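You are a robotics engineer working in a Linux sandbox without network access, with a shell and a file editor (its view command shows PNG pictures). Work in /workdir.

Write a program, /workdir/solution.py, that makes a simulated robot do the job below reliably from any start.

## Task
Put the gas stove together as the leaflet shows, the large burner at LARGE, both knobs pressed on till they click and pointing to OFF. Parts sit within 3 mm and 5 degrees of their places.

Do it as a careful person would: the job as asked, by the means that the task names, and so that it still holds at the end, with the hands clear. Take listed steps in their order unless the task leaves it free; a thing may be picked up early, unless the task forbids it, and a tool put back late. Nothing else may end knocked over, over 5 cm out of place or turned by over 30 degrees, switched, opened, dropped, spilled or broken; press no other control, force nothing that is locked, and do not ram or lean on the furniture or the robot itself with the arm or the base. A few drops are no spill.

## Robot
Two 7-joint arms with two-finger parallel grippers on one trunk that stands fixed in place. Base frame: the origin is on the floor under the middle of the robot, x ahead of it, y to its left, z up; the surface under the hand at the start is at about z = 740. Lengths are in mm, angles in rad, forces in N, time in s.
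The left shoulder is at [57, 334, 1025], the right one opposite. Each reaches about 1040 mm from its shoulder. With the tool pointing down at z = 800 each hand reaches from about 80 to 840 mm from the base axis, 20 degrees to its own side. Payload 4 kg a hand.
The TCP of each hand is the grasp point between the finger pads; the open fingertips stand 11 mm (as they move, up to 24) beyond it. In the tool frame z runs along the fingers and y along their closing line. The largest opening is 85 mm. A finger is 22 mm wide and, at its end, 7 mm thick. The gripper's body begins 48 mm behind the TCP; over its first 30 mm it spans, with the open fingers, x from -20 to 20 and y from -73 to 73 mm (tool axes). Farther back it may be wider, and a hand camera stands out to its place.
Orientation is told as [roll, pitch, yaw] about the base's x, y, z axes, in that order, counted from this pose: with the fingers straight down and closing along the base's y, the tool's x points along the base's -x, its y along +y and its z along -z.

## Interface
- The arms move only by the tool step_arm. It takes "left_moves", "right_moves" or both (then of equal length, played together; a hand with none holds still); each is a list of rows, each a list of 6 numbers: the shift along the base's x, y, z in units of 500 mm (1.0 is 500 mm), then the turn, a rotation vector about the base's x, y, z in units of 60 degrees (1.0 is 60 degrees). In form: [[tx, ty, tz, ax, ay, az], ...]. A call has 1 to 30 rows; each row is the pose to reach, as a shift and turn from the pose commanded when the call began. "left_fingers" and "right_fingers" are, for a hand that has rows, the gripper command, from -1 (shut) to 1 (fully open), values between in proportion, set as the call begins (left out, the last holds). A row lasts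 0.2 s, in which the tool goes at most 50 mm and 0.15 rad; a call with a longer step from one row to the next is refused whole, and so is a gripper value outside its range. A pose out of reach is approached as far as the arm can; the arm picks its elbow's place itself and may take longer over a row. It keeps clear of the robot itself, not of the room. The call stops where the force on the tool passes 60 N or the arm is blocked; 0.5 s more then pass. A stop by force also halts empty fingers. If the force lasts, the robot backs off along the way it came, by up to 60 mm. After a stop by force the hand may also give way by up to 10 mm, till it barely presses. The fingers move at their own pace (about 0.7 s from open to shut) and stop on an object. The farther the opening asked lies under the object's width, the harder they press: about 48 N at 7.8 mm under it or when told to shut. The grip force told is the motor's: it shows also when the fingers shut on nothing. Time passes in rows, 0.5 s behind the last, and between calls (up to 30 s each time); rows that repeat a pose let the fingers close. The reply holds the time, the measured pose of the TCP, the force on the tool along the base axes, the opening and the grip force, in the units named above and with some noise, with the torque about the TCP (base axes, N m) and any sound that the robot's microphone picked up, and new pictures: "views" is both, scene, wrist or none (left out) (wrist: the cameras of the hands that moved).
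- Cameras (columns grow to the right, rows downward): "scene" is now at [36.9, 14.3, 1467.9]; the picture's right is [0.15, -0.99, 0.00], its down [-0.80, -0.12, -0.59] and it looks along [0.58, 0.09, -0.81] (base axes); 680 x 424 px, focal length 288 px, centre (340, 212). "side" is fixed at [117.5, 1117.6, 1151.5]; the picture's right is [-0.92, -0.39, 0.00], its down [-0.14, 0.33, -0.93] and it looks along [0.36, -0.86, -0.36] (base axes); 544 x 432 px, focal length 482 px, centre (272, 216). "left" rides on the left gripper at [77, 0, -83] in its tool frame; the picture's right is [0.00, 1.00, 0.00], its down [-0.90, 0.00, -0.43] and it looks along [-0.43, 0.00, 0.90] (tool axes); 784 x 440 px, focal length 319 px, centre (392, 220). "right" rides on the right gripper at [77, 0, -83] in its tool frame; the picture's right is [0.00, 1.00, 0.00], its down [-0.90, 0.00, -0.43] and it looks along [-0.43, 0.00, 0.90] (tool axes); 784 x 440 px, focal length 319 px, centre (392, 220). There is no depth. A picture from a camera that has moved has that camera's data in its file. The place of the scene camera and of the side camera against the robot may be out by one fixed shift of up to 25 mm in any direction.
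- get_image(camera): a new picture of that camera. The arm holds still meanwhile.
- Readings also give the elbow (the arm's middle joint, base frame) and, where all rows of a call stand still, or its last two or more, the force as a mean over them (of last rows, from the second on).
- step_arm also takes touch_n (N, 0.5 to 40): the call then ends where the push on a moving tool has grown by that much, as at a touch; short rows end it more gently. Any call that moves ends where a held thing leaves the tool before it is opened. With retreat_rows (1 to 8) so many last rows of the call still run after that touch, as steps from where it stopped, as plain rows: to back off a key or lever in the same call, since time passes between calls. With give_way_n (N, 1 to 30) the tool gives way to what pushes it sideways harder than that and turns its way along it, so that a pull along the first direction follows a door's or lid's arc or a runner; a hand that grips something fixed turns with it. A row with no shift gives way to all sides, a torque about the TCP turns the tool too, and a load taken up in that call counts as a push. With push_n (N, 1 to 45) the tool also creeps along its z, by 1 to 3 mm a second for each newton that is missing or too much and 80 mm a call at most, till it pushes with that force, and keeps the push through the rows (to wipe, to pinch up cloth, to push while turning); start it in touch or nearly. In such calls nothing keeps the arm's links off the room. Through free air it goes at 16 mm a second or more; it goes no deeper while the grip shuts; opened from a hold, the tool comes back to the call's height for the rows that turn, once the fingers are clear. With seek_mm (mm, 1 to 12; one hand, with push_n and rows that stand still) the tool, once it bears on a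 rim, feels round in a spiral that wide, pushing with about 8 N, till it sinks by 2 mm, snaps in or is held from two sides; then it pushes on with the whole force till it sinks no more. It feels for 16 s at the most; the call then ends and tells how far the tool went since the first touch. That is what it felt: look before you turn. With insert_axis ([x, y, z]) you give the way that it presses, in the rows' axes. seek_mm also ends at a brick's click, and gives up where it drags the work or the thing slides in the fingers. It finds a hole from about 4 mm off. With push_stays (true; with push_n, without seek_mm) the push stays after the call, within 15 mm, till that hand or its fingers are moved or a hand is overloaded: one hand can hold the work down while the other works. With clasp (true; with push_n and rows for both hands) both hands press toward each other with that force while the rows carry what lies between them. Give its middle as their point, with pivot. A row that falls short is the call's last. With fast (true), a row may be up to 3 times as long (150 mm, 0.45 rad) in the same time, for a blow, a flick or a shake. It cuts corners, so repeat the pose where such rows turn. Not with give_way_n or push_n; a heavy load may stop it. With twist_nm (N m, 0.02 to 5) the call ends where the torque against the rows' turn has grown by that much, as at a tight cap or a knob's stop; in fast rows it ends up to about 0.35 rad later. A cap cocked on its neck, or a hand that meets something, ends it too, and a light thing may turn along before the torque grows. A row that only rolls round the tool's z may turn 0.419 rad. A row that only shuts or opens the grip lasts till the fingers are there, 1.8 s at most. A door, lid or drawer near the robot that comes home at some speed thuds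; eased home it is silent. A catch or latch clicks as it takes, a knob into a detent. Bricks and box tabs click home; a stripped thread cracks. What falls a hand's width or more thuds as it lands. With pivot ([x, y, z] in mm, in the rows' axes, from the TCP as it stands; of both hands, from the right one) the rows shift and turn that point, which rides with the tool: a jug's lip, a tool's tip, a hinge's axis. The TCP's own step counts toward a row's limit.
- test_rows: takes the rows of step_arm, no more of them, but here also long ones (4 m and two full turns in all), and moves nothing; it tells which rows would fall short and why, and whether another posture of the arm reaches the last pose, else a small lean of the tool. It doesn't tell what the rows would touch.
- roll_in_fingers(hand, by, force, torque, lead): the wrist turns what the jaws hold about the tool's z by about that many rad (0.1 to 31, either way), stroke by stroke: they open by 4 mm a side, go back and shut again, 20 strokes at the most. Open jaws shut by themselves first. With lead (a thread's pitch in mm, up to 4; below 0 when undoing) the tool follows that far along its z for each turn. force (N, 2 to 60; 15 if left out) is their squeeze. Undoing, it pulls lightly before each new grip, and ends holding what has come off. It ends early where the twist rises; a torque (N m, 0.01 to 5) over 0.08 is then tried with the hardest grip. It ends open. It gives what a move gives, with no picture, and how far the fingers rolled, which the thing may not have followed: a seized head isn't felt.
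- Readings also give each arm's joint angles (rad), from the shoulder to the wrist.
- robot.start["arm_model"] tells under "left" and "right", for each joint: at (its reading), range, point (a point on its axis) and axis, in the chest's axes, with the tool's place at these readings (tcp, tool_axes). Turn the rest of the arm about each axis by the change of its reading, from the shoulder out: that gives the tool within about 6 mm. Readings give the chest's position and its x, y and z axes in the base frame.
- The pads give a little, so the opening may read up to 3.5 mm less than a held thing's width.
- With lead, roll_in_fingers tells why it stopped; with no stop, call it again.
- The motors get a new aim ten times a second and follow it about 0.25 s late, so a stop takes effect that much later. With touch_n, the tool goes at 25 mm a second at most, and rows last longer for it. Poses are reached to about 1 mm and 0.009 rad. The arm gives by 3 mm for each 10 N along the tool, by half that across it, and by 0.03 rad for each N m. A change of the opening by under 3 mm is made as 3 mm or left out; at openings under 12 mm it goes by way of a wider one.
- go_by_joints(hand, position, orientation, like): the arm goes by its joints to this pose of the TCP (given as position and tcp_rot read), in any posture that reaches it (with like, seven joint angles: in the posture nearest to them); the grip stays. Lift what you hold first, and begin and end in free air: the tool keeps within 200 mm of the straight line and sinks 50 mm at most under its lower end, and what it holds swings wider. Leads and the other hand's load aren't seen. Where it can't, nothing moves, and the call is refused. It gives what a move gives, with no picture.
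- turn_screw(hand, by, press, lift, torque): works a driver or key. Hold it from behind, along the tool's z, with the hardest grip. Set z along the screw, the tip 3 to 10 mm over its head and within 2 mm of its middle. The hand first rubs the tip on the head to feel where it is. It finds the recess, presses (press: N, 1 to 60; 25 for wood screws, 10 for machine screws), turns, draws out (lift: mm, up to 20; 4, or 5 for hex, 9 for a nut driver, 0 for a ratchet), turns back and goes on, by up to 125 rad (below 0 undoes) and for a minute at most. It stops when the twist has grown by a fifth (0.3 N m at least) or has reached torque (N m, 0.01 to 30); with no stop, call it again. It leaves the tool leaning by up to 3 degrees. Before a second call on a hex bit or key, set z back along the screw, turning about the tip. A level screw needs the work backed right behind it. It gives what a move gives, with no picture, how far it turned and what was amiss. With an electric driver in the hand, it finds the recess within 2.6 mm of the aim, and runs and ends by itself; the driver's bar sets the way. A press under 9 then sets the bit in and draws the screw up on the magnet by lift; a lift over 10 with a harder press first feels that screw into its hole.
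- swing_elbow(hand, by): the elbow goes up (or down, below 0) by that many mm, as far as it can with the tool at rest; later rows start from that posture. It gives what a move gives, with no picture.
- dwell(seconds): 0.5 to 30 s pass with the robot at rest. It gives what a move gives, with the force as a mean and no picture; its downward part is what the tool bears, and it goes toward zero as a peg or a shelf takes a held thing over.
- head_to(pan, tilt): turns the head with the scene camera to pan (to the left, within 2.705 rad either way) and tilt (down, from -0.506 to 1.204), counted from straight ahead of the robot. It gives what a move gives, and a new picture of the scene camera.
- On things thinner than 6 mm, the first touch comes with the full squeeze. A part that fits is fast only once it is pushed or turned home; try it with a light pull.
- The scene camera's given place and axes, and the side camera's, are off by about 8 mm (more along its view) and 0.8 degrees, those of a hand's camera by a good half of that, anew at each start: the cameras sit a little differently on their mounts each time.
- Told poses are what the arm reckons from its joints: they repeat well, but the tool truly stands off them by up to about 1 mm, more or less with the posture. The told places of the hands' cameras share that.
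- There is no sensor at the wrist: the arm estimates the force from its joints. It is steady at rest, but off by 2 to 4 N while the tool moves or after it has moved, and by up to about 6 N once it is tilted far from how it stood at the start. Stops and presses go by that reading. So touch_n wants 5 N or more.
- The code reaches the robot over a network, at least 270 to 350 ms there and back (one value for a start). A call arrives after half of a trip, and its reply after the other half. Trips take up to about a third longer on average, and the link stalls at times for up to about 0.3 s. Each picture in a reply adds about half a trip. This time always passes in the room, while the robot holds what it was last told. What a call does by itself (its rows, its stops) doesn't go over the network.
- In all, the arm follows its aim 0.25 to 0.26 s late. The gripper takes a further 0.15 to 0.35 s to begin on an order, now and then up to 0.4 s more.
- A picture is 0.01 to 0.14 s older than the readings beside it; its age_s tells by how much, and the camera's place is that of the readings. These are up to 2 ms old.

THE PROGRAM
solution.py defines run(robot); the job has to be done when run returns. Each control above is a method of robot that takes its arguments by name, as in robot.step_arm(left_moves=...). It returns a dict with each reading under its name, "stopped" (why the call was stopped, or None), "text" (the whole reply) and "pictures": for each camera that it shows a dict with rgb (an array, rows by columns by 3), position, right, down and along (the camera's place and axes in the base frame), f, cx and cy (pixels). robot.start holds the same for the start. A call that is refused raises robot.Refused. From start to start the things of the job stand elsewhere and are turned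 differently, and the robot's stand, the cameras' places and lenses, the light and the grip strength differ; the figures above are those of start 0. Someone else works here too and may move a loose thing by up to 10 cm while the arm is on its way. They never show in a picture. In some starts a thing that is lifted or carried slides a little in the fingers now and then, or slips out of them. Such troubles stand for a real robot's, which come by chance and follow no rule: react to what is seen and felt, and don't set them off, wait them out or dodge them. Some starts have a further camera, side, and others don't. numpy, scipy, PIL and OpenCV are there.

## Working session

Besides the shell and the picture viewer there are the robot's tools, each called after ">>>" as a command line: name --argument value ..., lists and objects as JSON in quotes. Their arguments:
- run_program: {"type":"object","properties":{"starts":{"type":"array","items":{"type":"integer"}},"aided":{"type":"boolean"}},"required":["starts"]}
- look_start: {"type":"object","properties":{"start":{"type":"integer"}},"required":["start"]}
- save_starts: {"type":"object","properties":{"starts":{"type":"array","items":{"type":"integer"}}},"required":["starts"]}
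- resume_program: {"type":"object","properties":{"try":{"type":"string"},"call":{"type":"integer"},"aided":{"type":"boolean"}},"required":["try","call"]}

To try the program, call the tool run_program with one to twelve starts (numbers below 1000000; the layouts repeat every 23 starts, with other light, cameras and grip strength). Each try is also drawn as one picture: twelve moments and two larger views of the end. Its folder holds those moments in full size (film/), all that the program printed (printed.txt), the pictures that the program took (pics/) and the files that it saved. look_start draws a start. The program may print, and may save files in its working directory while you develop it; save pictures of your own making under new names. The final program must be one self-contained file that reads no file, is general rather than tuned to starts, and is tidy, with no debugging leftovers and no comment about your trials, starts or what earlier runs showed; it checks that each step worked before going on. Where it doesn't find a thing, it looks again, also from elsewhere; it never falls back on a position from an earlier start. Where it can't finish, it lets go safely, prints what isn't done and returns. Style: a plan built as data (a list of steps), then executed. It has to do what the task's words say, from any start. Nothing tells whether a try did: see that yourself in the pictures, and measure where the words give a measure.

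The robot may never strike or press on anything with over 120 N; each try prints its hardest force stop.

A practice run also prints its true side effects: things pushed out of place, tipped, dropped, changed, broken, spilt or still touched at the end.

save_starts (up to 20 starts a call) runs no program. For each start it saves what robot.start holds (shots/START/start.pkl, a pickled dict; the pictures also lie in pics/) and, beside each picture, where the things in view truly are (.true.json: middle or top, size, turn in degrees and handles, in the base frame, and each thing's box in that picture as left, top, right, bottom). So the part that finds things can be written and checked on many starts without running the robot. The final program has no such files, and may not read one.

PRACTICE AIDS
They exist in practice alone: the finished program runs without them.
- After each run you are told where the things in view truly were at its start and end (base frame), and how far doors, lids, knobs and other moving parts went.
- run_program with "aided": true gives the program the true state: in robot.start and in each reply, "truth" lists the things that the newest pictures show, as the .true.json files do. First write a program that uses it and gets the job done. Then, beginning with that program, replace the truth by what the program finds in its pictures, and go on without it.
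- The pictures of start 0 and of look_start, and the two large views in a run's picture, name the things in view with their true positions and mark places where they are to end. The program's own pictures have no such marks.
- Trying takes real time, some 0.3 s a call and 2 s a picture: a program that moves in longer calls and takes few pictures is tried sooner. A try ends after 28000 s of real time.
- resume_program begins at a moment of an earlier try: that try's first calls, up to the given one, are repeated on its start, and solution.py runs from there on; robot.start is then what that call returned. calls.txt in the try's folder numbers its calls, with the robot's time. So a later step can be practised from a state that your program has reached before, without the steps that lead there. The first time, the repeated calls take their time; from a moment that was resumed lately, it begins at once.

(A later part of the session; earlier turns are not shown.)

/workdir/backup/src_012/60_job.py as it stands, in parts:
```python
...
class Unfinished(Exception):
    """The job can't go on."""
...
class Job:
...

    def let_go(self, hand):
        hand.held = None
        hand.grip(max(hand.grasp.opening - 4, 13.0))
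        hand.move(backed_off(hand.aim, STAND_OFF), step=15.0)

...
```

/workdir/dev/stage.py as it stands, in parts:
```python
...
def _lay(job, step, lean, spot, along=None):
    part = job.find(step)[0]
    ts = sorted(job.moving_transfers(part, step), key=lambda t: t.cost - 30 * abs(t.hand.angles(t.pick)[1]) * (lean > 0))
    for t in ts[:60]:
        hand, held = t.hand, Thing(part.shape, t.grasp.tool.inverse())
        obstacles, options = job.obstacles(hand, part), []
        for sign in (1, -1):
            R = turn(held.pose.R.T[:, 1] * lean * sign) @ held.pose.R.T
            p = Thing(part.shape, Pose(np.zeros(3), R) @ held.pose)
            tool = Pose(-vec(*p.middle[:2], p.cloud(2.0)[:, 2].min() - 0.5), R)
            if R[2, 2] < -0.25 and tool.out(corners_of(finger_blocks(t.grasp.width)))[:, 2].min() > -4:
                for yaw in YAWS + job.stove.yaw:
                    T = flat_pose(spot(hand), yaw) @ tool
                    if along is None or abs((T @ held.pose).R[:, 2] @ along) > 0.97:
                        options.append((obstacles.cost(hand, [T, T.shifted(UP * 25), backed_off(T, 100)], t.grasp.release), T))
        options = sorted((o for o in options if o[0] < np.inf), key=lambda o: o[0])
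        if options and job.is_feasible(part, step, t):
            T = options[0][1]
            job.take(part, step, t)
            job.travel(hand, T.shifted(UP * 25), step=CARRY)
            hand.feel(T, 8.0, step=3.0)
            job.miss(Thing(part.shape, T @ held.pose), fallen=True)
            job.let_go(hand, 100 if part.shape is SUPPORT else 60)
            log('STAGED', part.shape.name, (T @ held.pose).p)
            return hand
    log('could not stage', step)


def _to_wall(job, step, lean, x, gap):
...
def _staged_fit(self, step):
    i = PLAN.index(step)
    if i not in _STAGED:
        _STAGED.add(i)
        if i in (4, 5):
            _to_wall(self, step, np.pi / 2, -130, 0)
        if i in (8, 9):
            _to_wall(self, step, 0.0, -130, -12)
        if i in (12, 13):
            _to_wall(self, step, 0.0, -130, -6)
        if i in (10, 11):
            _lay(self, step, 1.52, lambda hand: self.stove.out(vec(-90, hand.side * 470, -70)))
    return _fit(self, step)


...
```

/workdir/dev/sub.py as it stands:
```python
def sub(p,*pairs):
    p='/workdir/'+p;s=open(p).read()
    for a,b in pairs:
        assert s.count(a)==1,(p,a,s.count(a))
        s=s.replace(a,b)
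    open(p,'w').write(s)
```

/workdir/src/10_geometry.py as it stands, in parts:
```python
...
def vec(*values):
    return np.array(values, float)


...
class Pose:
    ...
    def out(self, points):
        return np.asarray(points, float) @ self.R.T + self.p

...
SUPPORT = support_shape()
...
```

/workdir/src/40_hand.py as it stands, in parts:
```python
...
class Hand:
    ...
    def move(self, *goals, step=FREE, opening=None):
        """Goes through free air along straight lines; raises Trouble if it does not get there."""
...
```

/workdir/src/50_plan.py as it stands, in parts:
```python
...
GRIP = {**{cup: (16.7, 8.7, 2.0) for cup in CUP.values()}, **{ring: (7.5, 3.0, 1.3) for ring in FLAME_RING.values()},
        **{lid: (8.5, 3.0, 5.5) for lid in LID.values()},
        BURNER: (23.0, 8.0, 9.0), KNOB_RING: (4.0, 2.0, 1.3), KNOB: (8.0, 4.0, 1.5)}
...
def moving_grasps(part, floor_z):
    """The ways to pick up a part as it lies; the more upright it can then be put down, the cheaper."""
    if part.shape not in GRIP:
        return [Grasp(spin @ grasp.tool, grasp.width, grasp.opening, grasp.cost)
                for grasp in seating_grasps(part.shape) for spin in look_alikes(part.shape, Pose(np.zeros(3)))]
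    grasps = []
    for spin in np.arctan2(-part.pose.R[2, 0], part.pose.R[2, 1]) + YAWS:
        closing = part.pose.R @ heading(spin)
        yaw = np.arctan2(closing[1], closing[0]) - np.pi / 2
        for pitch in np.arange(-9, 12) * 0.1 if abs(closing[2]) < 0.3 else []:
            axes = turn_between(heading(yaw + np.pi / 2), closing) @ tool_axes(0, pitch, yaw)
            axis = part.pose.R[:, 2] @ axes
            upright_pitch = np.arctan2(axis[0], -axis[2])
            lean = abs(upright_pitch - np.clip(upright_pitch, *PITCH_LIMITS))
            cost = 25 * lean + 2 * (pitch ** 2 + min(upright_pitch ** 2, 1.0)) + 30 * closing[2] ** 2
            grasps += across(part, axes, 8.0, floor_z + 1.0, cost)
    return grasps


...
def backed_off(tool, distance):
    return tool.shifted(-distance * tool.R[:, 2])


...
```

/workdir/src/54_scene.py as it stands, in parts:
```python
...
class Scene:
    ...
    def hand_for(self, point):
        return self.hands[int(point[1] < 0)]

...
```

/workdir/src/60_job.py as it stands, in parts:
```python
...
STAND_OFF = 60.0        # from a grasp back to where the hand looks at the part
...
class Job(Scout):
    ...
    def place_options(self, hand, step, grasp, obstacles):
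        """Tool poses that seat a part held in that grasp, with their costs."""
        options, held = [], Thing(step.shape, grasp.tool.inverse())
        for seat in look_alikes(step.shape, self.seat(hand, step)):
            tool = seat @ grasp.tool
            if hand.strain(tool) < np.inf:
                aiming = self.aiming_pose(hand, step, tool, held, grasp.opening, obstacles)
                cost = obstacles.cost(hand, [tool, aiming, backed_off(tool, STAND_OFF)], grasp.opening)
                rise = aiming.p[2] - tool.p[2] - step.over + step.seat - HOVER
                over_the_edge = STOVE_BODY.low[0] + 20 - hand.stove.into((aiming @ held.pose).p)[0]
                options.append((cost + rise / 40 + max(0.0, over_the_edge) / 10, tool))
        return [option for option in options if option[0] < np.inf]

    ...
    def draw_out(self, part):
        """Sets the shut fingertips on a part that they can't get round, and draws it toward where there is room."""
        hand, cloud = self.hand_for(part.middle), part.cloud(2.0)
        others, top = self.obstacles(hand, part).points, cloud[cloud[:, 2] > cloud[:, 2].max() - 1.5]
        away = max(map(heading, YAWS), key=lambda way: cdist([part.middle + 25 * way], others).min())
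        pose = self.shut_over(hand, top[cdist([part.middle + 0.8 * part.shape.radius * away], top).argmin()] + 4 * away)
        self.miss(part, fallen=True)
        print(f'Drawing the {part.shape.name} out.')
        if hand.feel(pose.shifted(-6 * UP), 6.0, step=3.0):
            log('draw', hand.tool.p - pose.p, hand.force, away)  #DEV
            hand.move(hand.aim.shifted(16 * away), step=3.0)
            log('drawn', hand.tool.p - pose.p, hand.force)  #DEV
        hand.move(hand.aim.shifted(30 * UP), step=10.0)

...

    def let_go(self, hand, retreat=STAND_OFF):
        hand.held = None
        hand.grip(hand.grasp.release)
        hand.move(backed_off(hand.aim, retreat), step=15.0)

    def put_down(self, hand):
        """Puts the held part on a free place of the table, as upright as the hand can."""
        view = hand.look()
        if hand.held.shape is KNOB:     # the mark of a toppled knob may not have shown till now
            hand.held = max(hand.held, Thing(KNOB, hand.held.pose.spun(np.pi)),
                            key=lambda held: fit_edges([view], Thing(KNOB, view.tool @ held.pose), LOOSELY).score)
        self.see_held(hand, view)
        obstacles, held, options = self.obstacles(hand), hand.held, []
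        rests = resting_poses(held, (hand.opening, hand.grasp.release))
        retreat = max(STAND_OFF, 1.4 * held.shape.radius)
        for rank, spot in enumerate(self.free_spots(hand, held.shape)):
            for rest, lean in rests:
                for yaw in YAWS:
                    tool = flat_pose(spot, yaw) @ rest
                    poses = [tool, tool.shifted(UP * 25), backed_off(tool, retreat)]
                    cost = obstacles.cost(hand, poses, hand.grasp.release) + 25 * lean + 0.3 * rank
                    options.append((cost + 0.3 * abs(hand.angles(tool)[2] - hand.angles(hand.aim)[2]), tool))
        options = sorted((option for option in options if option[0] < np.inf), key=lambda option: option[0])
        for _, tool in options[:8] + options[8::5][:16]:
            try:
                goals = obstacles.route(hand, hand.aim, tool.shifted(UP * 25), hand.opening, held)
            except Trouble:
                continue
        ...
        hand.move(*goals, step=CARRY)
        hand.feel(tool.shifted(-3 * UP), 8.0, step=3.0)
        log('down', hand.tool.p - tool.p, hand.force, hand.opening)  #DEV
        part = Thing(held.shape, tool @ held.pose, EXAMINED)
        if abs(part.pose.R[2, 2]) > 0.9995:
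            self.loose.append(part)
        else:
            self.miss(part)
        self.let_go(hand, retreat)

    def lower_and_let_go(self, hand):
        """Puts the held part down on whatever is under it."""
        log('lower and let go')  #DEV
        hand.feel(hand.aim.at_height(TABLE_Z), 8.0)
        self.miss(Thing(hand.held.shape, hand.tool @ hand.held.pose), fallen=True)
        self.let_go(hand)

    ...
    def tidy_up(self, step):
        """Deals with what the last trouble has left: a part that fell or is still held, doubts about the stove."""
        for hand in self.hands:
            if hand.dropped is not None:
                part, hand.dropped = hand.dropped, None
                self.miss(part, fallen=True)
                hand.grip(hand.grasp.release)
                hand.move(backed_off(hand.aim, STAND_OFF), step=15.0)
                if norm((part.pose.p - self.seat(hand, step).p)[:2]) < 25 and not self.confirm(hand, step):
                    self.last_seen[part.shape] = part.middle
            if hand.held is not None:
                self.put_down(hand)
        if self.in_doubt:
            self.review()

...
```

```bash
cd /workdir && cat src/10_geometry.py
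```

```text
"""Puts the gas stove together as its leaflet shows.

The plan is a list of steps, one for each part. Lengths are in mm, angles in rad, forces in N.
"""
from collections import Counter
from dataclasses import dataclass, field
from functools import partial

import cv2
import numpy as np
from scipy.ndimage import map_coordinates
from scipy.optimize import least_squares
from scipy.spatial.distance import cdist
from scipy.spatial.transform import Rotation

UP = np.array([0.0, 0.0, 1.0])
TABLE_Z = 740.0


# ---------------------------------------------------------------------------------------------
# Poses
# ---------------------------------------------------------------------------------------------

def vec(*values):
    return np.array(values, float)


def norm(v):
    return float(np.linalg.norm(v))


def wrap(angle, period=2 * np.pi):
    return (angle + period / 2) % period - period / 2


def turn(rotvec):
    return Rotation.from_rotvec(rotvec).as_matrix()


def rotvec_of(matrix):
    return Rotation.from_matrix(matrix).as_rotvec()


def turn_between(a, b):
    """The smallest turn that brings the unit vector a to b."""
    axis = np.cross(a, b)
    if norm(axis) < 1e-9:
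        return np.eye(3) if a @ b > 0 else turn(vec(np.pi, 0, 0))
    return turn(axis / norm(axis) * np.arctan2(norm(axis), a @ b))


def heading(angle):
    return vec(np.cos(angle), np.sin(angle), 0)


class Pose:
    """A place p with axes R."""

    def __init__(self, p, R=None):
        self.p = np.array(p, float)
        self.R = np.eye(3) if R is None else R

    def __matmul__(self, other):
        return Pose(self.out(other.p), self.R @ other.R)

    def inverse(self):
        return Pose(-self.R.T @ self.p, self.R.T)

    def out(self, points):
        return np.asarray(points, float) @ self.R.T + self.p

    def into(self, points):
        return (np.asarray(points, float) - self.p) @ self.R

    def shifted(self, by):
        return Pose(self.p + by, self.R)

    def spun(self, angle):
        """Turned about its own z."""
        return Pose(self.p, self.R @ turn(UP * angle))

    def at_height(self, z):
        return Pose(vec(self.p[0], self.p[1], z), self.R)

    @property
    def yaw(self):
        return float(np.arctan2(self.R[1, 0], self.R[0, 0]))

    @property
    def tilt(self):
        return float(np.arccos(np.clip(self.R[2, 2], -1, 1)))


def flat_pose(p, yaw=0.0):
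    return Pose(p, turn(UP * yaw))


# ---------------------------------------------------------------------------------------------
# Shapes of the parts: origin in the middle of the underside, z up
# ---------------------------------------------------------------------------------------------

@dataclass
class Tube:
    inner: float
    outer: float
    bottom: float
    top: float
    flare: float = 0.0

    def holds(self, points, shrink):
        z = points[..., 2]
        r = np.hypot(points[..., 0], points[..., 1]) - self.flare * (z - self.bottom)
        inner = self.inner + shrink if self.inner else -1
        return (r > inner) & (r < self.outer - shrink) & (z > self.bottom + shrink) & (z < self.top - shrink)


@dataclass
class Block:
    low: tuple
    high: tuple
    yaw: float = 0.0

    def holds(self, points, shrink):
        local = points @ turn(UP * self.yaw)
        return np.all((local > vec(*self.low) + shrink) & (local < vec(*self.high) - shrink), axis=-1)

    def corners(self):
        grid = np.stack(np.meshgrid(*zip(self.low, self.high), indexing='ij'), -1).reshape(-1, 3)
        return grid @ turn(UP * self.yaw).T

    def distance(self, points):
        """Signed distance of points from a block that is not turned."""
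        beyond = np.maximum(vec(*self.low) - points, points - vec(*self.high))
        return np.linalg.norm(np.maximum(beyond, 0), axis=-1) + np.minimum(beyond.max(-1), 0)

    def hides(self, points, eye):
        """Which points a block that is not turned hides from the eye."""
        first, second = ((vec(*corner) - points) / (eye - points + 1e-9) for corner in (self.low, self.high))
        return np.maximum(np.minimum(first, second).max(-1), 0) < np.maximum(first, second).min(-1)


def circle(radius, z):
    """Points and tangents along a round edge."""
    a = np.linspace(0, 2 * np.pi, int(np.clip(radius * 2.4, 20, 120)), endpoint=False)
    return np.stack([radius * np.cos(a), radius * np.sin(a), z + 0 * a, -np.sin(a), np.cos(a), 0 * a], 1)


def line(a, b, yaw=0.0, spacing=3.0):
    """Points and tangents along a straight edge."""
    a, b = turn(UP * yaw) @ vec(*a), turn(UP * yaw) @ vec(*b)
    count = max(2, int(norm(b - a) / spacing))
    along = (np.arange(count)[:, None] + 0.5) / count
    return np.hstack([a + along * (b - a), np.tile((b - a) / norm(b - a), (count, 1))])


@dataclass(eq=False)
class Shape:
    name: str
    colour: str
    radius: float
    height: float
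    solids: list
    edges: list
    period: float = 0.0     # the turn after which the part looks the same; 0 for a round one
    slots: float = 0.0      # the height of a row of slots round its wall, if it has one
    _clouds: dict = field(default_factory=dict)

    def __post_init__(self):
        self.edges = np.vstack(self.edges)

    def holds(self, points, shrink=0.0):
        return np.any([solid.holds(points, shrink) for solid in self.solids], axis=0)

    def cloud(self, spacing):
        """Points on the skin of the part, about that far apart."""
        if spacing not in self._clouds:
            side = np.arange(0.5, self.radius, 1.0)
            side = np.r_[-side, side]
            grid = np.stack(np.meshgrid(side, side, np.arange(0.5, self.height, 1.0)), -1).reshape(-1, 3)
            grid = grid[self.holds(grid)]
            grid = grid[~self.holds(grid, 1.1)]
            outward = grid[np.argsort(-np.linalg.norm(grid, axis=1))]
            self._clouds[spacing] = outward[np.unique(np.floor(outward / spacing), axis=0, return_index=True)[1]]
        return self._clouds[spacing]


def cup_shape(name, r):
    return Shape(name, 'grey', r, 35,
                 [Tube(18.75, 23, 0, 14.5), Tube(0, r, 14, 19), Tube(15, r - 9, 18, 25), Tube(0, 8, 18, 35)],
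                 [circle(r - 0.4, 18.6), circle(r - 0.6, 14.5), circle(r - 9.4, 24.9), circle(15.45, 24.8),
                  circle(7.9, 34.6), circle(22.7, 0.3), circle(19, 0.3)])


def flame_ring_shape(name, r):
    return Shape(name, 'brass', r, 15, [Tube(r - 8.4, r, 0, 15)],
                 [circle(r - 0.2, 14.7), circle(r - 8.3, 14.2), circle(r - 0.25, 0.4), circle(r - 8.3, 0.9)],
                 slots=11.0)


def lid_shape(name, r):
    return Shape(name, 'dark', r, 11, [Tube(13.7, r, 6, 11), Tube(13.7, r - 10, 0, 7)],
                 [circle(r - 0.15, 10.7), circle(r - 0.35, 6.6), circle(13.75, 10.2), circle(13.85, 1.3),
                  circle(r - 10.3, 0.3)])


def support_shape():
    solids, edges = [Tube(77.5, 82.8, 0, 10.7)], [circle(r, z) for r in (77.65, 82.6) for z in (0.2, 10.5)]
    for yaw in np.pi / 4 + np.arange(4) * np.pi / 2:
        solids += [Block((78, -2.5, 10), (89.8, 2.5, 65.2), yaw), Block((41, -2.5, 52), (80, 2.5, 65.2), yaw)]
        for y in (-2.35, 2.35):
            edges += [line((43, y, 64.9), (88, y, 64.9), yaw), line((43, y, 52.25), (76, y, 52.25), yaw),
                      line((89.6, y, 14), (89.6, y, 63), yaw), line((78.2, y, 14), (78.2, y, 50), yaw)]
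    return Shape('pan support', 'dark', 91, 65.5, solids, edges, np.pi / 2)


def knob_shape():
    """The white mark on the fin points along x."""
    edges = [circle(18.75, 0.3), circle(18.7, 12.4), line((1.65, -1.2, 28.7), (1.65, 1.2, 28.7), spacing=0.7),
             line((16.5, -1.2, 28.7), (16.5, 1.2, 28.7), spacing=0.7)]
    for side in (-1, 1):
        edges += [line((-16, 5.05 * side, 27.7), (16, 5.05 * side, 27.7)),
                  line((18.2 * side, -3.5, 27.7), (18.2 * side, 3.5, 27.7), spacing=1.7),
                  line((3, 1.85 * side, 28.7), (16, 1.85 * side, 28.7), spacing=1.2)]
    solids = [Tube(0, 19, 0, 12.7), Block((-18.5, -5.3, 11), (18.5, 5.3, 28))]
    return Shape('knob', 'dark', 19.5, 28.5, solids, edges, 2 * np.pi)


TRAY = Shape('drip tray', 'grey', 76, 14, [Tube(18.6, 68.5, 0, 3), Tube(64.4, 68.1, 0, 14, 0.57)],
             [circle(75.9, 13.9), circle(72.7, 13.95), circle(65.75, 3), circle(18.5, 3)])
CUP = {'LARGE': cup_shape('large burner cup', 34), 'SMALL': cup_shape('small burner cup', 28)}
BURNER = Shape('centre burner', 'brass', 13, 34, [Tube(0, 13, 0, 31), Tube(0, 10.5, 30, 34)],
               [circle(9.9, 34), circle(12.8, 30.7), circle(12.75, 0.1)], slots=26.5)
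FLAME_RING = {'LARGE': flame_ring_shape('large flame ring', 34), 'SMALL': flame_ring_shape('small flame ring', 28)}
LID = {'LARGE': lid_shape('large burner lid', 35), 'SMALL': lid_shape('small burner lid', 29)}
SUPPORT = support_shape()
KNOB_RING = Shape('knob ring', 'red', 24, 8, [Tube(9.1, 24, 0, 8)],
                  [circle(23.75, 7.7), circle(23.65, 0.5), circle(9.25, 7.3), circle(9.2, 0.9)])
KNOB = knob_shape()
SHAPES = [TRAY, *CUP.values(), BURNER, *FLAME_RING.values(), *LID.values(), SUPPORT, KNOB_RING, KNOB]

POST = Shape('burner post', 'grey', 18, 16, [Tube(0, 18, 0, 14.5), Tube(0, 16.5, 14, 16)], [circle(11, 16)])
SPINDLE = Shape('spindle', 'brass', 8.5, 20, [Tube(0, 8.5, 0, 8), Tube(0, 3, 7, 20)],
                [circle(2.8, 19.7), circle(3, 8), circle(8.3, 7.7)])

# The stove's frame: on its top, midway between the burner posts, x to the back (where OFF is).
STOVE_HEIGHT = 70.0
STOVE_BODY = Block((-185, -260, -STOVE_HEIGHT), (115, 260, 0))
STOVE_SHELL = Block((-183, -258, -55), (113, 258, -4))     # the body without its feet and rounded edges
GAS_PIPE = Block((115, -206, -50), (152, -194, -30))
FIXTURE_AT = {(shape, side): vec(x, y * side, 0)
              for shape, x, y in ((POST, 0, 135), (SPINDLE, -143, 60)) for side in (1, -1)}
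LABEL_AT = {side: vec(-128, 183 * side, 0) for side in (1, -1)}
STOVE_MARKS = [mark for side in (1, -1) for mark in (      # place, colour, radius of a disc as large
    (vec(0, 135 * side, 16), 'dark', 11.0), (vec(-107.2, 60 * side, 0), 'dark', 2.0),
    (vec(-138.8, 60 * side + 36, 0), 'red', 5.6), (vec(-172.7, 60 * side, 0), 'red', 2.6))]
STOVE_PRINT = [Block((x - a, y - b, 0), (x + a, y + b, 0)) for side in (1, -1) for x, y, a, b in (
    (-126, 183 * side, 10, 37), (-103, 60 * side, 8, 14), (-138, 60 * side + 36, 12, 7), (-172, 60 * side, 6, 4))]

# The leaflet's frame: in the middle of its lower edge, x to the back.
LEAFLET_HALF_WIDTH = 210.0
LEAFLET_TOP = vec(150, 0, 263)


@dataclass(eq=False)
class Thing:
    shape: Shape
    pose: Pose
    score: float = 1.0

    @property
    def middle(self):
        return self.pose.out(UP * self.shape.height / 2)

    def cloud(self, spacing=5.0):
        return self.pose.out(self.shape.cloud(spacing))

    def turned(self, R, pivot=None):
        pivot = self.middle if pivot is None else pivot
        return Thing(self.shape, Pose(pivot + R @ (self.pose.p - pivot), R @ self.pose.R), self.score)

    def shifted(self, by):
        return Thing(self.shape, self.pose.shifted(by), self.score)


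# ---------------------------------------------------------------------------------------------
# The gripper, in tool axes
# ---------------------------------------------------------------------------------------------

CAMERA_AT = vec(77, 0, -83)
CAMERA_ALONG = vec(-0.431, 0, 0.902)
FINGERS_DOWN = np.diag([-1.0, 1.0, -1.0])


def tool_axes(roll, pitch, yaw):
    return Rotation.from_euler('xyz', [roll, pitch, yaw]).as_matrix() @ FINGERS_DOWN


def fingertip(opening):
    """How far the fingertips stand beyond the TCP."""
    return float(np.sqrt(57.15 ** 2 - (opening / 2 - 5.7) ** 2) - 32.8)


def finger_blocks(opening):
    t, h = fingertip(opening), opening / 2
    blocks = []
    for x, near, far, back, front in ((11, h, h + 7.5, t - 38, t), (9, h, h + 14, t - 40, t - 6),
                                      (15, max(h - 8, 0), h + 31, t - 58, t - 38),
                                      (20, max(h - 25, 0), min(73, h + 48), -62, t - 54)):
        blocks += [Block((-x, near, back), (x, far, front)), Block((-x, -far, back), (x, -near, front))]
    return blocks


def corners_of(blocks):
    return np.vstack([block.corners() for block in blocks])


BODY_BLOCKS = [Block((-20, -42, -105), (20, 42, -48)), Block((-20, -73, -100), (20, 73, -60)),
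               Block((-44, -44, -350), (44, 44, -103)), Block((40, -18, -125), (98, 18, -78)),
               Block((-60, -22, -125), (-38, 22, -83)), Block((30, -50, -178), (82, 50, -138))]
BODY_CORNERS = corners_of(BODY_BLOCKS)
```

```bash
cd /workdir && python3 - <<'E'
import sys; sys.path.insert(0,'dev')
from sub import sub
sub('src/60_job.py',
("def let_go(self, hand, retreat=STAND_OFF):","def let_go(self, hand):"),
("hand.move(backed_off(hand.aim, retreat), step=15.0)","hand.move(backed_off(hand.aim, STAND_OFF), step=15.0)"),
("        retreat = max(STAND_OFF, 1.4 * held.shape.radius)\n",""),
("backed_off(tool, retreat)]","backed_off(tool, STAND_OFF)]"),
("self.let_go(hand, retreat)","self.let_go(hand)"),
("""        hand, cloud = self.hand_for(part.middle), part.cloud(2.0)
""","""        if part.shape not in GRIP:
            raise Unfinished(f'the {part.shape.name} lies so that no hand can take it')
        hand, cloud = self.hand_for(part.middle), part.cloud(2.0)
"""))
sub('dev/stage.py',
("job.let_go(hand, 100 if part.shape is SUPPORT else 60)","job.let_go(hand)"),
("""        if i in (8, 9):
            _to_wall(self, step, 0.0, -130, -12)
""",""),
("""        if i in (10, 11):
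            _lay(self, step, 1.52, lambda hand: self.stove.out(vec(-90, hand.side * 470, -70)))
""",""))
E
cat src/20_vision.py
```

```text
# ---------------------------------------------------------------------------------------------
# Pictures
# ---------------------------------------------------------------------------------------------

def sample(image, uv, method=cv2.INTER_LINEAR):
    """The picture's values at the places uv (any shape, last axis column and row); 0 outside."""
    flat = np.clip(uv.reshape(-1, 2), -9, 9999).astype(np.float32)
    count = len(flat)
    flat = np.vstack([flat, np.zeros((1024 - count % 1024, 2), np.float32)]).reshape(-1, 1024, 2)
    values = cv2.remap(image, flat, None, method)
    return values.reshape(-1, *image.shape[2:])[:count].reshape(*uv.shape[:-1], *image.shape[2:])


def disc(radius):
    return cv2.getStructuringElement(cv2.MORPH_ELLIPSE, (2 * radius + 1, 2 * radius + 1))


def table_colour(rgb):
    """The colour of the green table top in this picture, or None if little of it shows."""
    small = cv2.resize(rgb, None, fx=0.25, fy=0.25, interpolation=cv2.INTER_AREA).reshape(-1, 3) + 1.0
    green = np.log(small[:, 1] ** 2 / (small[:, 0] * small[:, 2])) / 2
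    chosen = small[(green > 0.12) & (small[:, 1] > small[:, 0] * 1.04) & (small[:, 1] > 50)]
    return np.median(chosen, axis=0) if len(chosen) > 0.04 * len(small) else None


class View:
    """A picture with the true pose of its camera; `free` marks what the robot does not hide."""

    def __init__(self, picture, tool=None, mount=None, table=None, stove=None):
        self.rgb, self.tool, self.stove = np.asarray(picture['rgb']), tool, stove
        self.f, self.centre = picture['f'], vec(picture['cx'], picture['cy']) - 0.5
        axes = np.stack([picture['right'], picture['down'], picture['along']], 1).astype(float)
        self.told = Pose(picture['position'], turn(rotvec_of(axes)))
        self.camera = self.told if mount is None else self.told @ mount
        self.free = np.zeros(self.rgb.shape[:2], np.uint8)
        self.free[2:-2, 2:-2] = 1
        seen = table_colour(self.rgb)
        self.table = seen if seen is not None else table
        self.tone = cv2.GaussianBlur(np.sqrt(self.rgb.astype(np.float32) + 4), (0, 0), 0.6)
        self._colours = None

    def project(self, points):
        local = self.camera.into(points)
        return self.centre + self.f * local[..., :2] / np.maximum(local[..., 2:], 1.0)

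    def shows(self, points):
        shown = sample(self.free, self.project(points), cv2.INTER_NEAREST) > 0
        if self.stove is not None:
            shown &= ~STOVE_SHELL.hides(self.stove.into(points), self.stove.into(self.camera.p))
        return shown

    def outline(self, corners, margin):
        """Mask of the convex body with these corners."""
        mask = np.zeros_like(self.free)
        pairs = corners[:, None, None] + np.linspace(0, 1, 9)[:, None] * (corners[None] - corners[:, None])[:, :, None]
        points = pairs.reshape(-1, 3)
        points = points[self.camera.into(points)[:, 2] > 8]
        if len(points) > 2:
            cv2.fillConvexPoly(mask, cv2.convexHull(np.round(self.project(points)).astype(np.int32)), 1)
        return cv2.dilate(mask, disc(margin)) if margin else mask

    def hide(self, pose, blocks, margin):
        for block in blocks:
            self.free &= 1 - self.outline(pose.out(block.corners()), margin)

    def table_top(self):
        """Mask of the table top with what stands on it."""
        green = cv2.morphologyEx((self.colour('green') * self.free).astype(np.uint8), cv2.MORPH_OPEN, disc(3))
        _, labels, stats, _ = cv2.connectedComponentsWithStats(green)
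        pixels = cv2.findNonZero(green * (stats[labels, 4] > max(400, 0.04 * stats[1:, 4].max(initial=0))))
        mask = np.zeros_like(green)
        return mask if pixels is None else cv2.fillConvexPoly(mask, cv2.convexHull(pixels), 1)

    def colour(self, name):
        """How far each pixel belongs to a colour class (0 to 1), judged against the table's green."""
        if self._colours is None:
            table = vec(115, 140, 115) if self.table is None else self.table
            relative = np.log((cv2.GaussianBlur(self.rgb.astype(np.float32), (0, 0), 0.7) + 6) / (table + 6))
            relative = relative.astype(np.float32)
            red, blue = relative[..., 0] - relative[..., 1], relative[..., 2] - relative[..., 1]
            light = relative.mean(-1)
            dip = light - cv2.morphologyEx(light, cv2.MORPH_CLOSE, disc(11))
            is_red = (red > 0.45) & (blue > -0.2)
            brass = (red - blue > 0.38) & (red > 0.12) & ~is_red
            plain = ~is_red & ~brass
            neutral = plain & (red + blue > np.clip(0.5 * np.log(table[1] ** 2 / (table[0] * table[2])), 0.12, 0.2))
            black = plain & ((light < -1.0) | ((dip < -0.4) & (light < -0.45)))
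            self._colours = {'red': is_red, 'brass': brass, 'green': plain & ~neutral & ~black,
                             'dark': np.maximum(black, neutral * np.clip(-light / 0.4, 0, 1)),
                             'grey': neutral * np.clip((light + 1.1) / 0.6, 0, 1)}
        return self._colours[name].astype(np.float32)


def square(centre, half, step, R=None):
    """A level grid of points round centre."""
    side = np.arange(-np.ceil(half / step), np.ceil(half / step) + 1) * step
    grid = np.stack([*np.meshgrid(side, side, indexing='ij'), np.zeros((len(side),) * 2)], -1)
    return Pose(centre, R).out(grid)


# ---------------------------------------------------------------------------------------------
# Fitting a shape to the edges in a picture
# ---------------------------------------------------------------------------------------------

EDGE_STRONG = 0.22      # change of tone per pixel


def hidden_by(thing, points, eye):
    """Which points the thing hides from the eye."""
    local = thing.pose.into(points)
    rays = thing.pose.into(eye) - local
    rays /= np.linalg.norm(rays, axis=1, keepdims=True)
    middle = UP * thing.shape.height / 2
    reach = np.hypot(thing.shape.radius, thing.shape.height / 2)
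    nearest = ((middle - local) * rays).sum(1, keepdims=True)
    along = np.maximum(nearest + np.arange(-reach, reach, 1.0), 0.8)
    return thing.shape.holds(local[:, None] + along[..., None] * rays[:, None], 0.45).any(1)


def visible_edges(view, thing, others=(), most=10000):
    """The thing's edge points that the view shows (in the thing's frame), and their normals in the picture."""
    edges = thing.shape.edges[::max(1, len(thing.shape.edges) // (2 * most))]
    points = thing.pose.out(edges[:, :3])
    keep = view.shows(points)
    for blocker in (thing, *others):
        if keep.any():
            keep[keep] = ~hidden_by(blocker, points[keep], view.camera.p)
    edges, points = edges[keep], points[keep]
    tangents = view.project(points + 0.5 * edges[:, 3:] @ thing.pose.R.T) - view.project(points)
    tangents /= np.linalg.norm(tangents, axis=1, keepdims=True) + 1e-9
    return edges[:, :3], np.stack([-tangents[:, 1], tangents[:, 0]], 1)


def edge_strength(view, uv, normals):
    step = sample(view.tone, uv + 0.6 * normals) - sample(view.tone, uv - 0.6 * normals)
    return np.sqrt((step ** 2).mean(-1)) / 1.2


def best_shift(view, thing, shifts, others=()):
    """The shift of the thing that lays its edges best on the picture's, and how well (0 to 1)."""
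    points, normals = visible_edges(view, thing, others)
    if len(points) < 12:
        return np.zeros(3), 0.0
    every = max(1, len(points) // 160)
    uv = view.project(thing.pose.out(points[::every])[None] + shifts[:, None])
    scores = np.tanh(edge_strength(view, uv, normals[::every]) / (2 * EDGE_STRONG)).mean(1)
    return shifts[scores.argmax()], float(scores.max())


def nearest_edges(view, uv, normals, reach):
    """For each point, how far along its normal the picture has an edge, and that edge's strength."""
    offsets = np.arange(-reach - 0.5, reach + 0.6, 0.5)
    tangents = np.stack([normals[:, 1], -normals[:, 0]], 1)
    places = uv[:, None] + offsets[:, None] * normals[:, None]
    strength = np.mean([edge_strength(view, places + side * tangents[:, None], normals[:, None])
                        for side in (-1, 0, 1)], axis=0)
    left, middle, right = strength[:, :-2], strength[:, 1:-1], strength[:, 2:]
    peaks = np.where((middle >= left) & (middle > right), middle, 0)
    index = (np.sqrt(peaks) * np.exp(-0.5 * (offsets[1:-1] / reach) ** 2)).argmax(1)
    rows = np.arange(len(uv))
    a, b, c = left[rows, index], middle[rows, index], right[rows, index]
    fine = np.clip(0.5 * (a - c) / np.minimum(a - 2 * b + c, -1e-6), -0.5, 0.5)
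    return offsets[1:-1][index] + 0.5 * fine, peaks[rows, index]


def fit_edges(views, thing, spread, others=(), frame=None, reaches=(3.0, 2.0, 1.5, 1.5)):
    """Refines the thing's pose on the edges in the views.

    spread holds how far it may shift and turn, along and about the axes of frame. The score of the
    result is the share of its visible edges that the pictures bear out.
    """
    frame = np.eye(3) if frame is None else frame
    wobble = 0.4 if len(views) > 1 else 0.0     # pixels by which views from different postures disagree

    def moved(x):
        shift, rotation = (x[:6] * spread).reshape(2, 3) @ frame.T
        return thing.turned(turn(rotation)).pose.shifted(shift)

    x, score = np.zeros(6 + 2 * len(views)), 0.0
    for reach in reaches:
        pose, slopes, errors, strengths = moved(x), [], [], []
        nudged = [moved(x[:6] + 0.01 * axis) for axis in np.eye(6)]
        for view, own in zip(views, np.eye(len(x))[6:].reshape(-1, 2, len(x)) * wobble):
            points, normals = visible_edges(view, Thing(thing.shape, pose), others)
            if len(points):
                uv = view.project(pose.out(points))
                error, strength = nearest_edges(view, uv + own @ x, normals, reach)
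                slopes.append(normals @ own)
                slopes[-1][:, :6] = np.stack([((view.project(n.out(points)) - uv) * normals).sum(1) / 0.01
                                              for n in nudged], 1)
                errors.append(error)
                strengths.append(strength)
        if sum(map(len, errors)) < 12:
            return Thing(thing.shape, thing.pose, 0.0)
        slopes, errors, strengths = np.vstack(slopes), np.concatenate(errors), np.concatenate(strengths)
        trust = np.clip(strengths / EDGE_STRONG - 0.35, 0, 1.5)
        step = np.zeros(len(x))
        for _ in range(6):
            weights = trust / (1 + ((errors - slopes @ step) / (0.35 * reach)) ** 2)
            step = np.linalg.solve(slopes.T @ (weights[:, None] * slopes) + np.eye(len(x)),
                                   slopes.T @ (weights * errors) - x)
        x = x + step
        score = float(np.mean((np.abs(errors - slopes @ step) < 0.9) & (strengths > 0.6 * EDGE_STRONG)))
    return Thing(thing.shape, moved(x), score)


def knob_direction(view, pose):
    """The knob's pose turned about its axis so that x points to the white mark; None if none shows."""
    angles = np.arange(0, 2 * np.pi, 0.04)
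    radii = np.arange(5.0, 16.1, 1.0)
    spokes = np.stack([np.outer(np.cos(angles), radii), np.outer(np.sin(angles), radii),
                       np.full((len(angles), len(radii)), KNOB.height)], -1)
    points = pose.out(spokes)
    light = sample(view.tone, view.project(points)).min(-1) * view.shows(points)
    spoke = light.mean(1)
    contrast = spoke - np.maximum(np.roll(spoke, 11), np.roll(spoke, -11))
    if contrast.max() < 1.2:
        return None
    near = np.maximum(contrast - 0.5 * contrast.max(), 0) * (np.abs(wrap(angles - angles[contrast.argmax()])) < 0.5)
    angle = np.arctan2(near @ np.sin(angles), near @ np.cos(angles))
    return pose.spun(angle)


def along_mark(views, thing):
    """A knob turned exactly as the middle line of its mark runs in the views; any other thing as it is."""
    lengths, sides = np.arange(4.0, 14.3, 0.25), np.arange(-3.9, 3.95, 0.1)
    points = thing.pose.out(np.stack(np.meshgrid(lengths, sides, [KNOB.height], indexing='ij'), -1)[:, :, 0])
    slopes = []
    for view in views if thing.shape is KNOB else []:
        light = sample(view.tone, view.project(points)).mean(-1)
        dark, white = np.percentile(light, (25, 85))
        ink = np.clip(2 * (light - dark) / (white - dark + 1e-6) - 0.5, 0, 1)
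        clear = (np.abs(ink.sum(1) * 0.1 - 3.7) < 1.0) & (ink[:, [0, -1]].max(1) == 0) & (white - dark > 2)
        if clear.mean() > 0.75:
            slopes.append(np.polyfit(lengths[clear], ink[clear] @ sides / ink[clear].sum(1), 1)[0])
    return Thing(thing.shape, thing.pose.spun(np.mean(slopes)), thing.score) if slopes else thing


# ---------------------------------------------------------------------------------------------
# Finding parts by colour and outline
# ---------------------------------------------------------------------------------------------

CELL = 2.0


@dataclass
class Floor:
    """The table top, as one view shows it."""
    view: View
    z: float
    free: np.ndarray


def match_outline(floor, thing, search):
    """Slides the thing's outline over the picture; gives the place where its colour fits best."""
    view = floor.view
    eye, points = view.camera.p, thing.pose.out(thing.shape.cloud(1.0))
    shadow = eye + (points - eye) * ((eye[2] - floor.z) / (eye[2] - points[:, 2]))[:, None]
    centre = vec(*(shadow[:, :2].min(0) + shadow[:, :2].max(0)) / 2, floor.z)
    half = int(np.abs(shadow - centre)[:, :2].max() / CELL) + 5
    size = 2 * half + 1
    fine = np.zeros((3 * size, 3 * size), np.uint8)
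    cells = np.round((shadow - centre)[:, :2] * 3 / CELL).astype(int) + 3 * half + 1
    fine[cells[:, 0], cells[:, 1]] = 1
    fine = cv2.morphologyEx(fine, cv2.MORPH_CLOSE, np.ones((3, 3), np.uint8))
    body, halo = (cv2.resize(mask.astype(np.float32), (size, size), interpolation=cv2.INTER_AREA)
                  for mask in (fine, cv2.dilate(fine, disc(10)) - cv2.dilate(fine, disc(3))))
    steps = int(search / CELL)
    uv = view.project(square(centre, (half + steps) * CELL - 0.01, CELL))
    seen = sample(floor.free, uv, cv2.INTER_NEAREST).astype(np.float32)
    own = sample(view.colour(thing.shape.colour), uv) * seen
    foreign = (1 - sample(view.colour('green'), uv)) * seen

    def share(image, kernel, least):
        return (cv2.matchTemplate(image, kernel, cv2.TM_CCORR)
                / np.maximum(cv2.matchTemplate(seen, kernel, cv2.TM_CCORR), least * kernel.sum()))

    scores = share(own, body, 0.75) - 0.5 * share(own, halo, 0.3) - 0.5 * share(foreign, halo, 0.3)
    cell = np.unravel_index(scores.argmax(), scores.shape)
    shift = vec(cell[0] - steps, cell[1] - steps, 0) * CELL
    shift *= 1 - (points[:, 2].mean() - floor.z) / (eye[2] - floor.z)
    return Thing(thing.shape, thing.pose.shifted(shift), float(scores.max()))


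def match_turned(floor, thing, search):
    """Like match_outline, but also tries turns of a part that is not round."""
    best = match_outline(floor, thing, search)
    if best.score < 0.25:
        return best
    step = 0.1 if thing.shape is SUPPORT else 0.5
    rounds = [np.arange(0, min(thing.shape.period, np.pi), step), (-step / 2, 0, step / 2)]
    for turns in rounds if thing.shape.period else [(0,)]:
        best = max((match_outline(floor, Thing(thing.shape, Pose(best.pose.p, turn(UP * angle) @ best.pose.R)), 10)
                    for angle in turns), key=lambda t: t.score)
    return best


def find_parts(floor, shapes, centre, half):
    """All things of these shapes that stand on the floor within a square round centre."""
    view, found = floor.view, []
    eye = view.camera.p
    grid = square(vec(centre[0], centre[1], floor.z), half, CELL)
    uv = view.project(grid)
    steep = np.linalg.norm(grid[..., :2] - eye[:2], axis=-1) < 2.2 * (eye[2] - floor.z)
    for colour in sorted({shape.colour for shape in shapes}):
        blobs = ((sample(view.colour(colour) * floor.free, uv) > 0.5) & steep).astype(np.uint8)
        _, _, stats, middles = cv2.connectedComponentsWithStats(cv2.morphologyEx(blobs, cv2.MORPH_CLOSE, disc(1)))
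        for (_, _, width, depth, area), (column, row) in zip(stats[1:], middles[1:]):
            extent = max(width, depth) * CELL
            for shape in shapes:
                if shape.colour == colour and 1.3 * shape.radius < extent < 420 and area * CELL ** 2 > 300:
                    place = grid[int(row), int(column)]
                    place = place + vec(*(eye - place)[:2], 0) * shape.height / 2 / (eye[2] - floor.z)
                    found.append(match_turned(floor, Thing(shape, Pose(place)), max(extent / 2, 14)))
    return distinct([thing for thing in found if thing.score > 0.55])


def same_place(a, b):
    if (a.shape is SUPPORT) != (b.shape is SUPPORT):
        return False
    return norm((a.middle - b.middle)[:2]) < max(a.shape.radius, b.shape.radius) + 5


def distinct(things):
    """Of things that claim the same place, the best."""
    kept = []
    for thing in sorted(things, key=lambda t: -t.score):
        if not any(same_place(thing, other) for other in kept):
            kept.append(thing)
    return kept


ON_A_SURFACE = (3, 3, 0.05, 0.001, 0.001, 0.1)


def refine(view, thing, spread=ON_A_SURFACE, others=(), search=5.0):
    """The exact pose of a thing that stands within search of where it is thought to be."""
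    shift, _ = best_shift(view, thing, square(np.zeros(3), search, 0.7).reshape(-1, 3), others)
    thing = thing.shifted(shift)
    if thing.shape is KNOB and thing.pose.tilt < 0.5:
        pointed = knob_direction(view, thing.pose)
        if pointed is None:
            return Thing(KNOB, thing.pose, 0.0)
        shift, _ = best_shift(view, Thing(KNOB, pointed), square(np.zeros(3), 3, 0.5).reshape(-1, 3), others)
        thing = Thing(KNOB, knob_direction(view, pointed.shifted(shift)) or pointed)
    return fit_edges([view], thing, spread, others)
```

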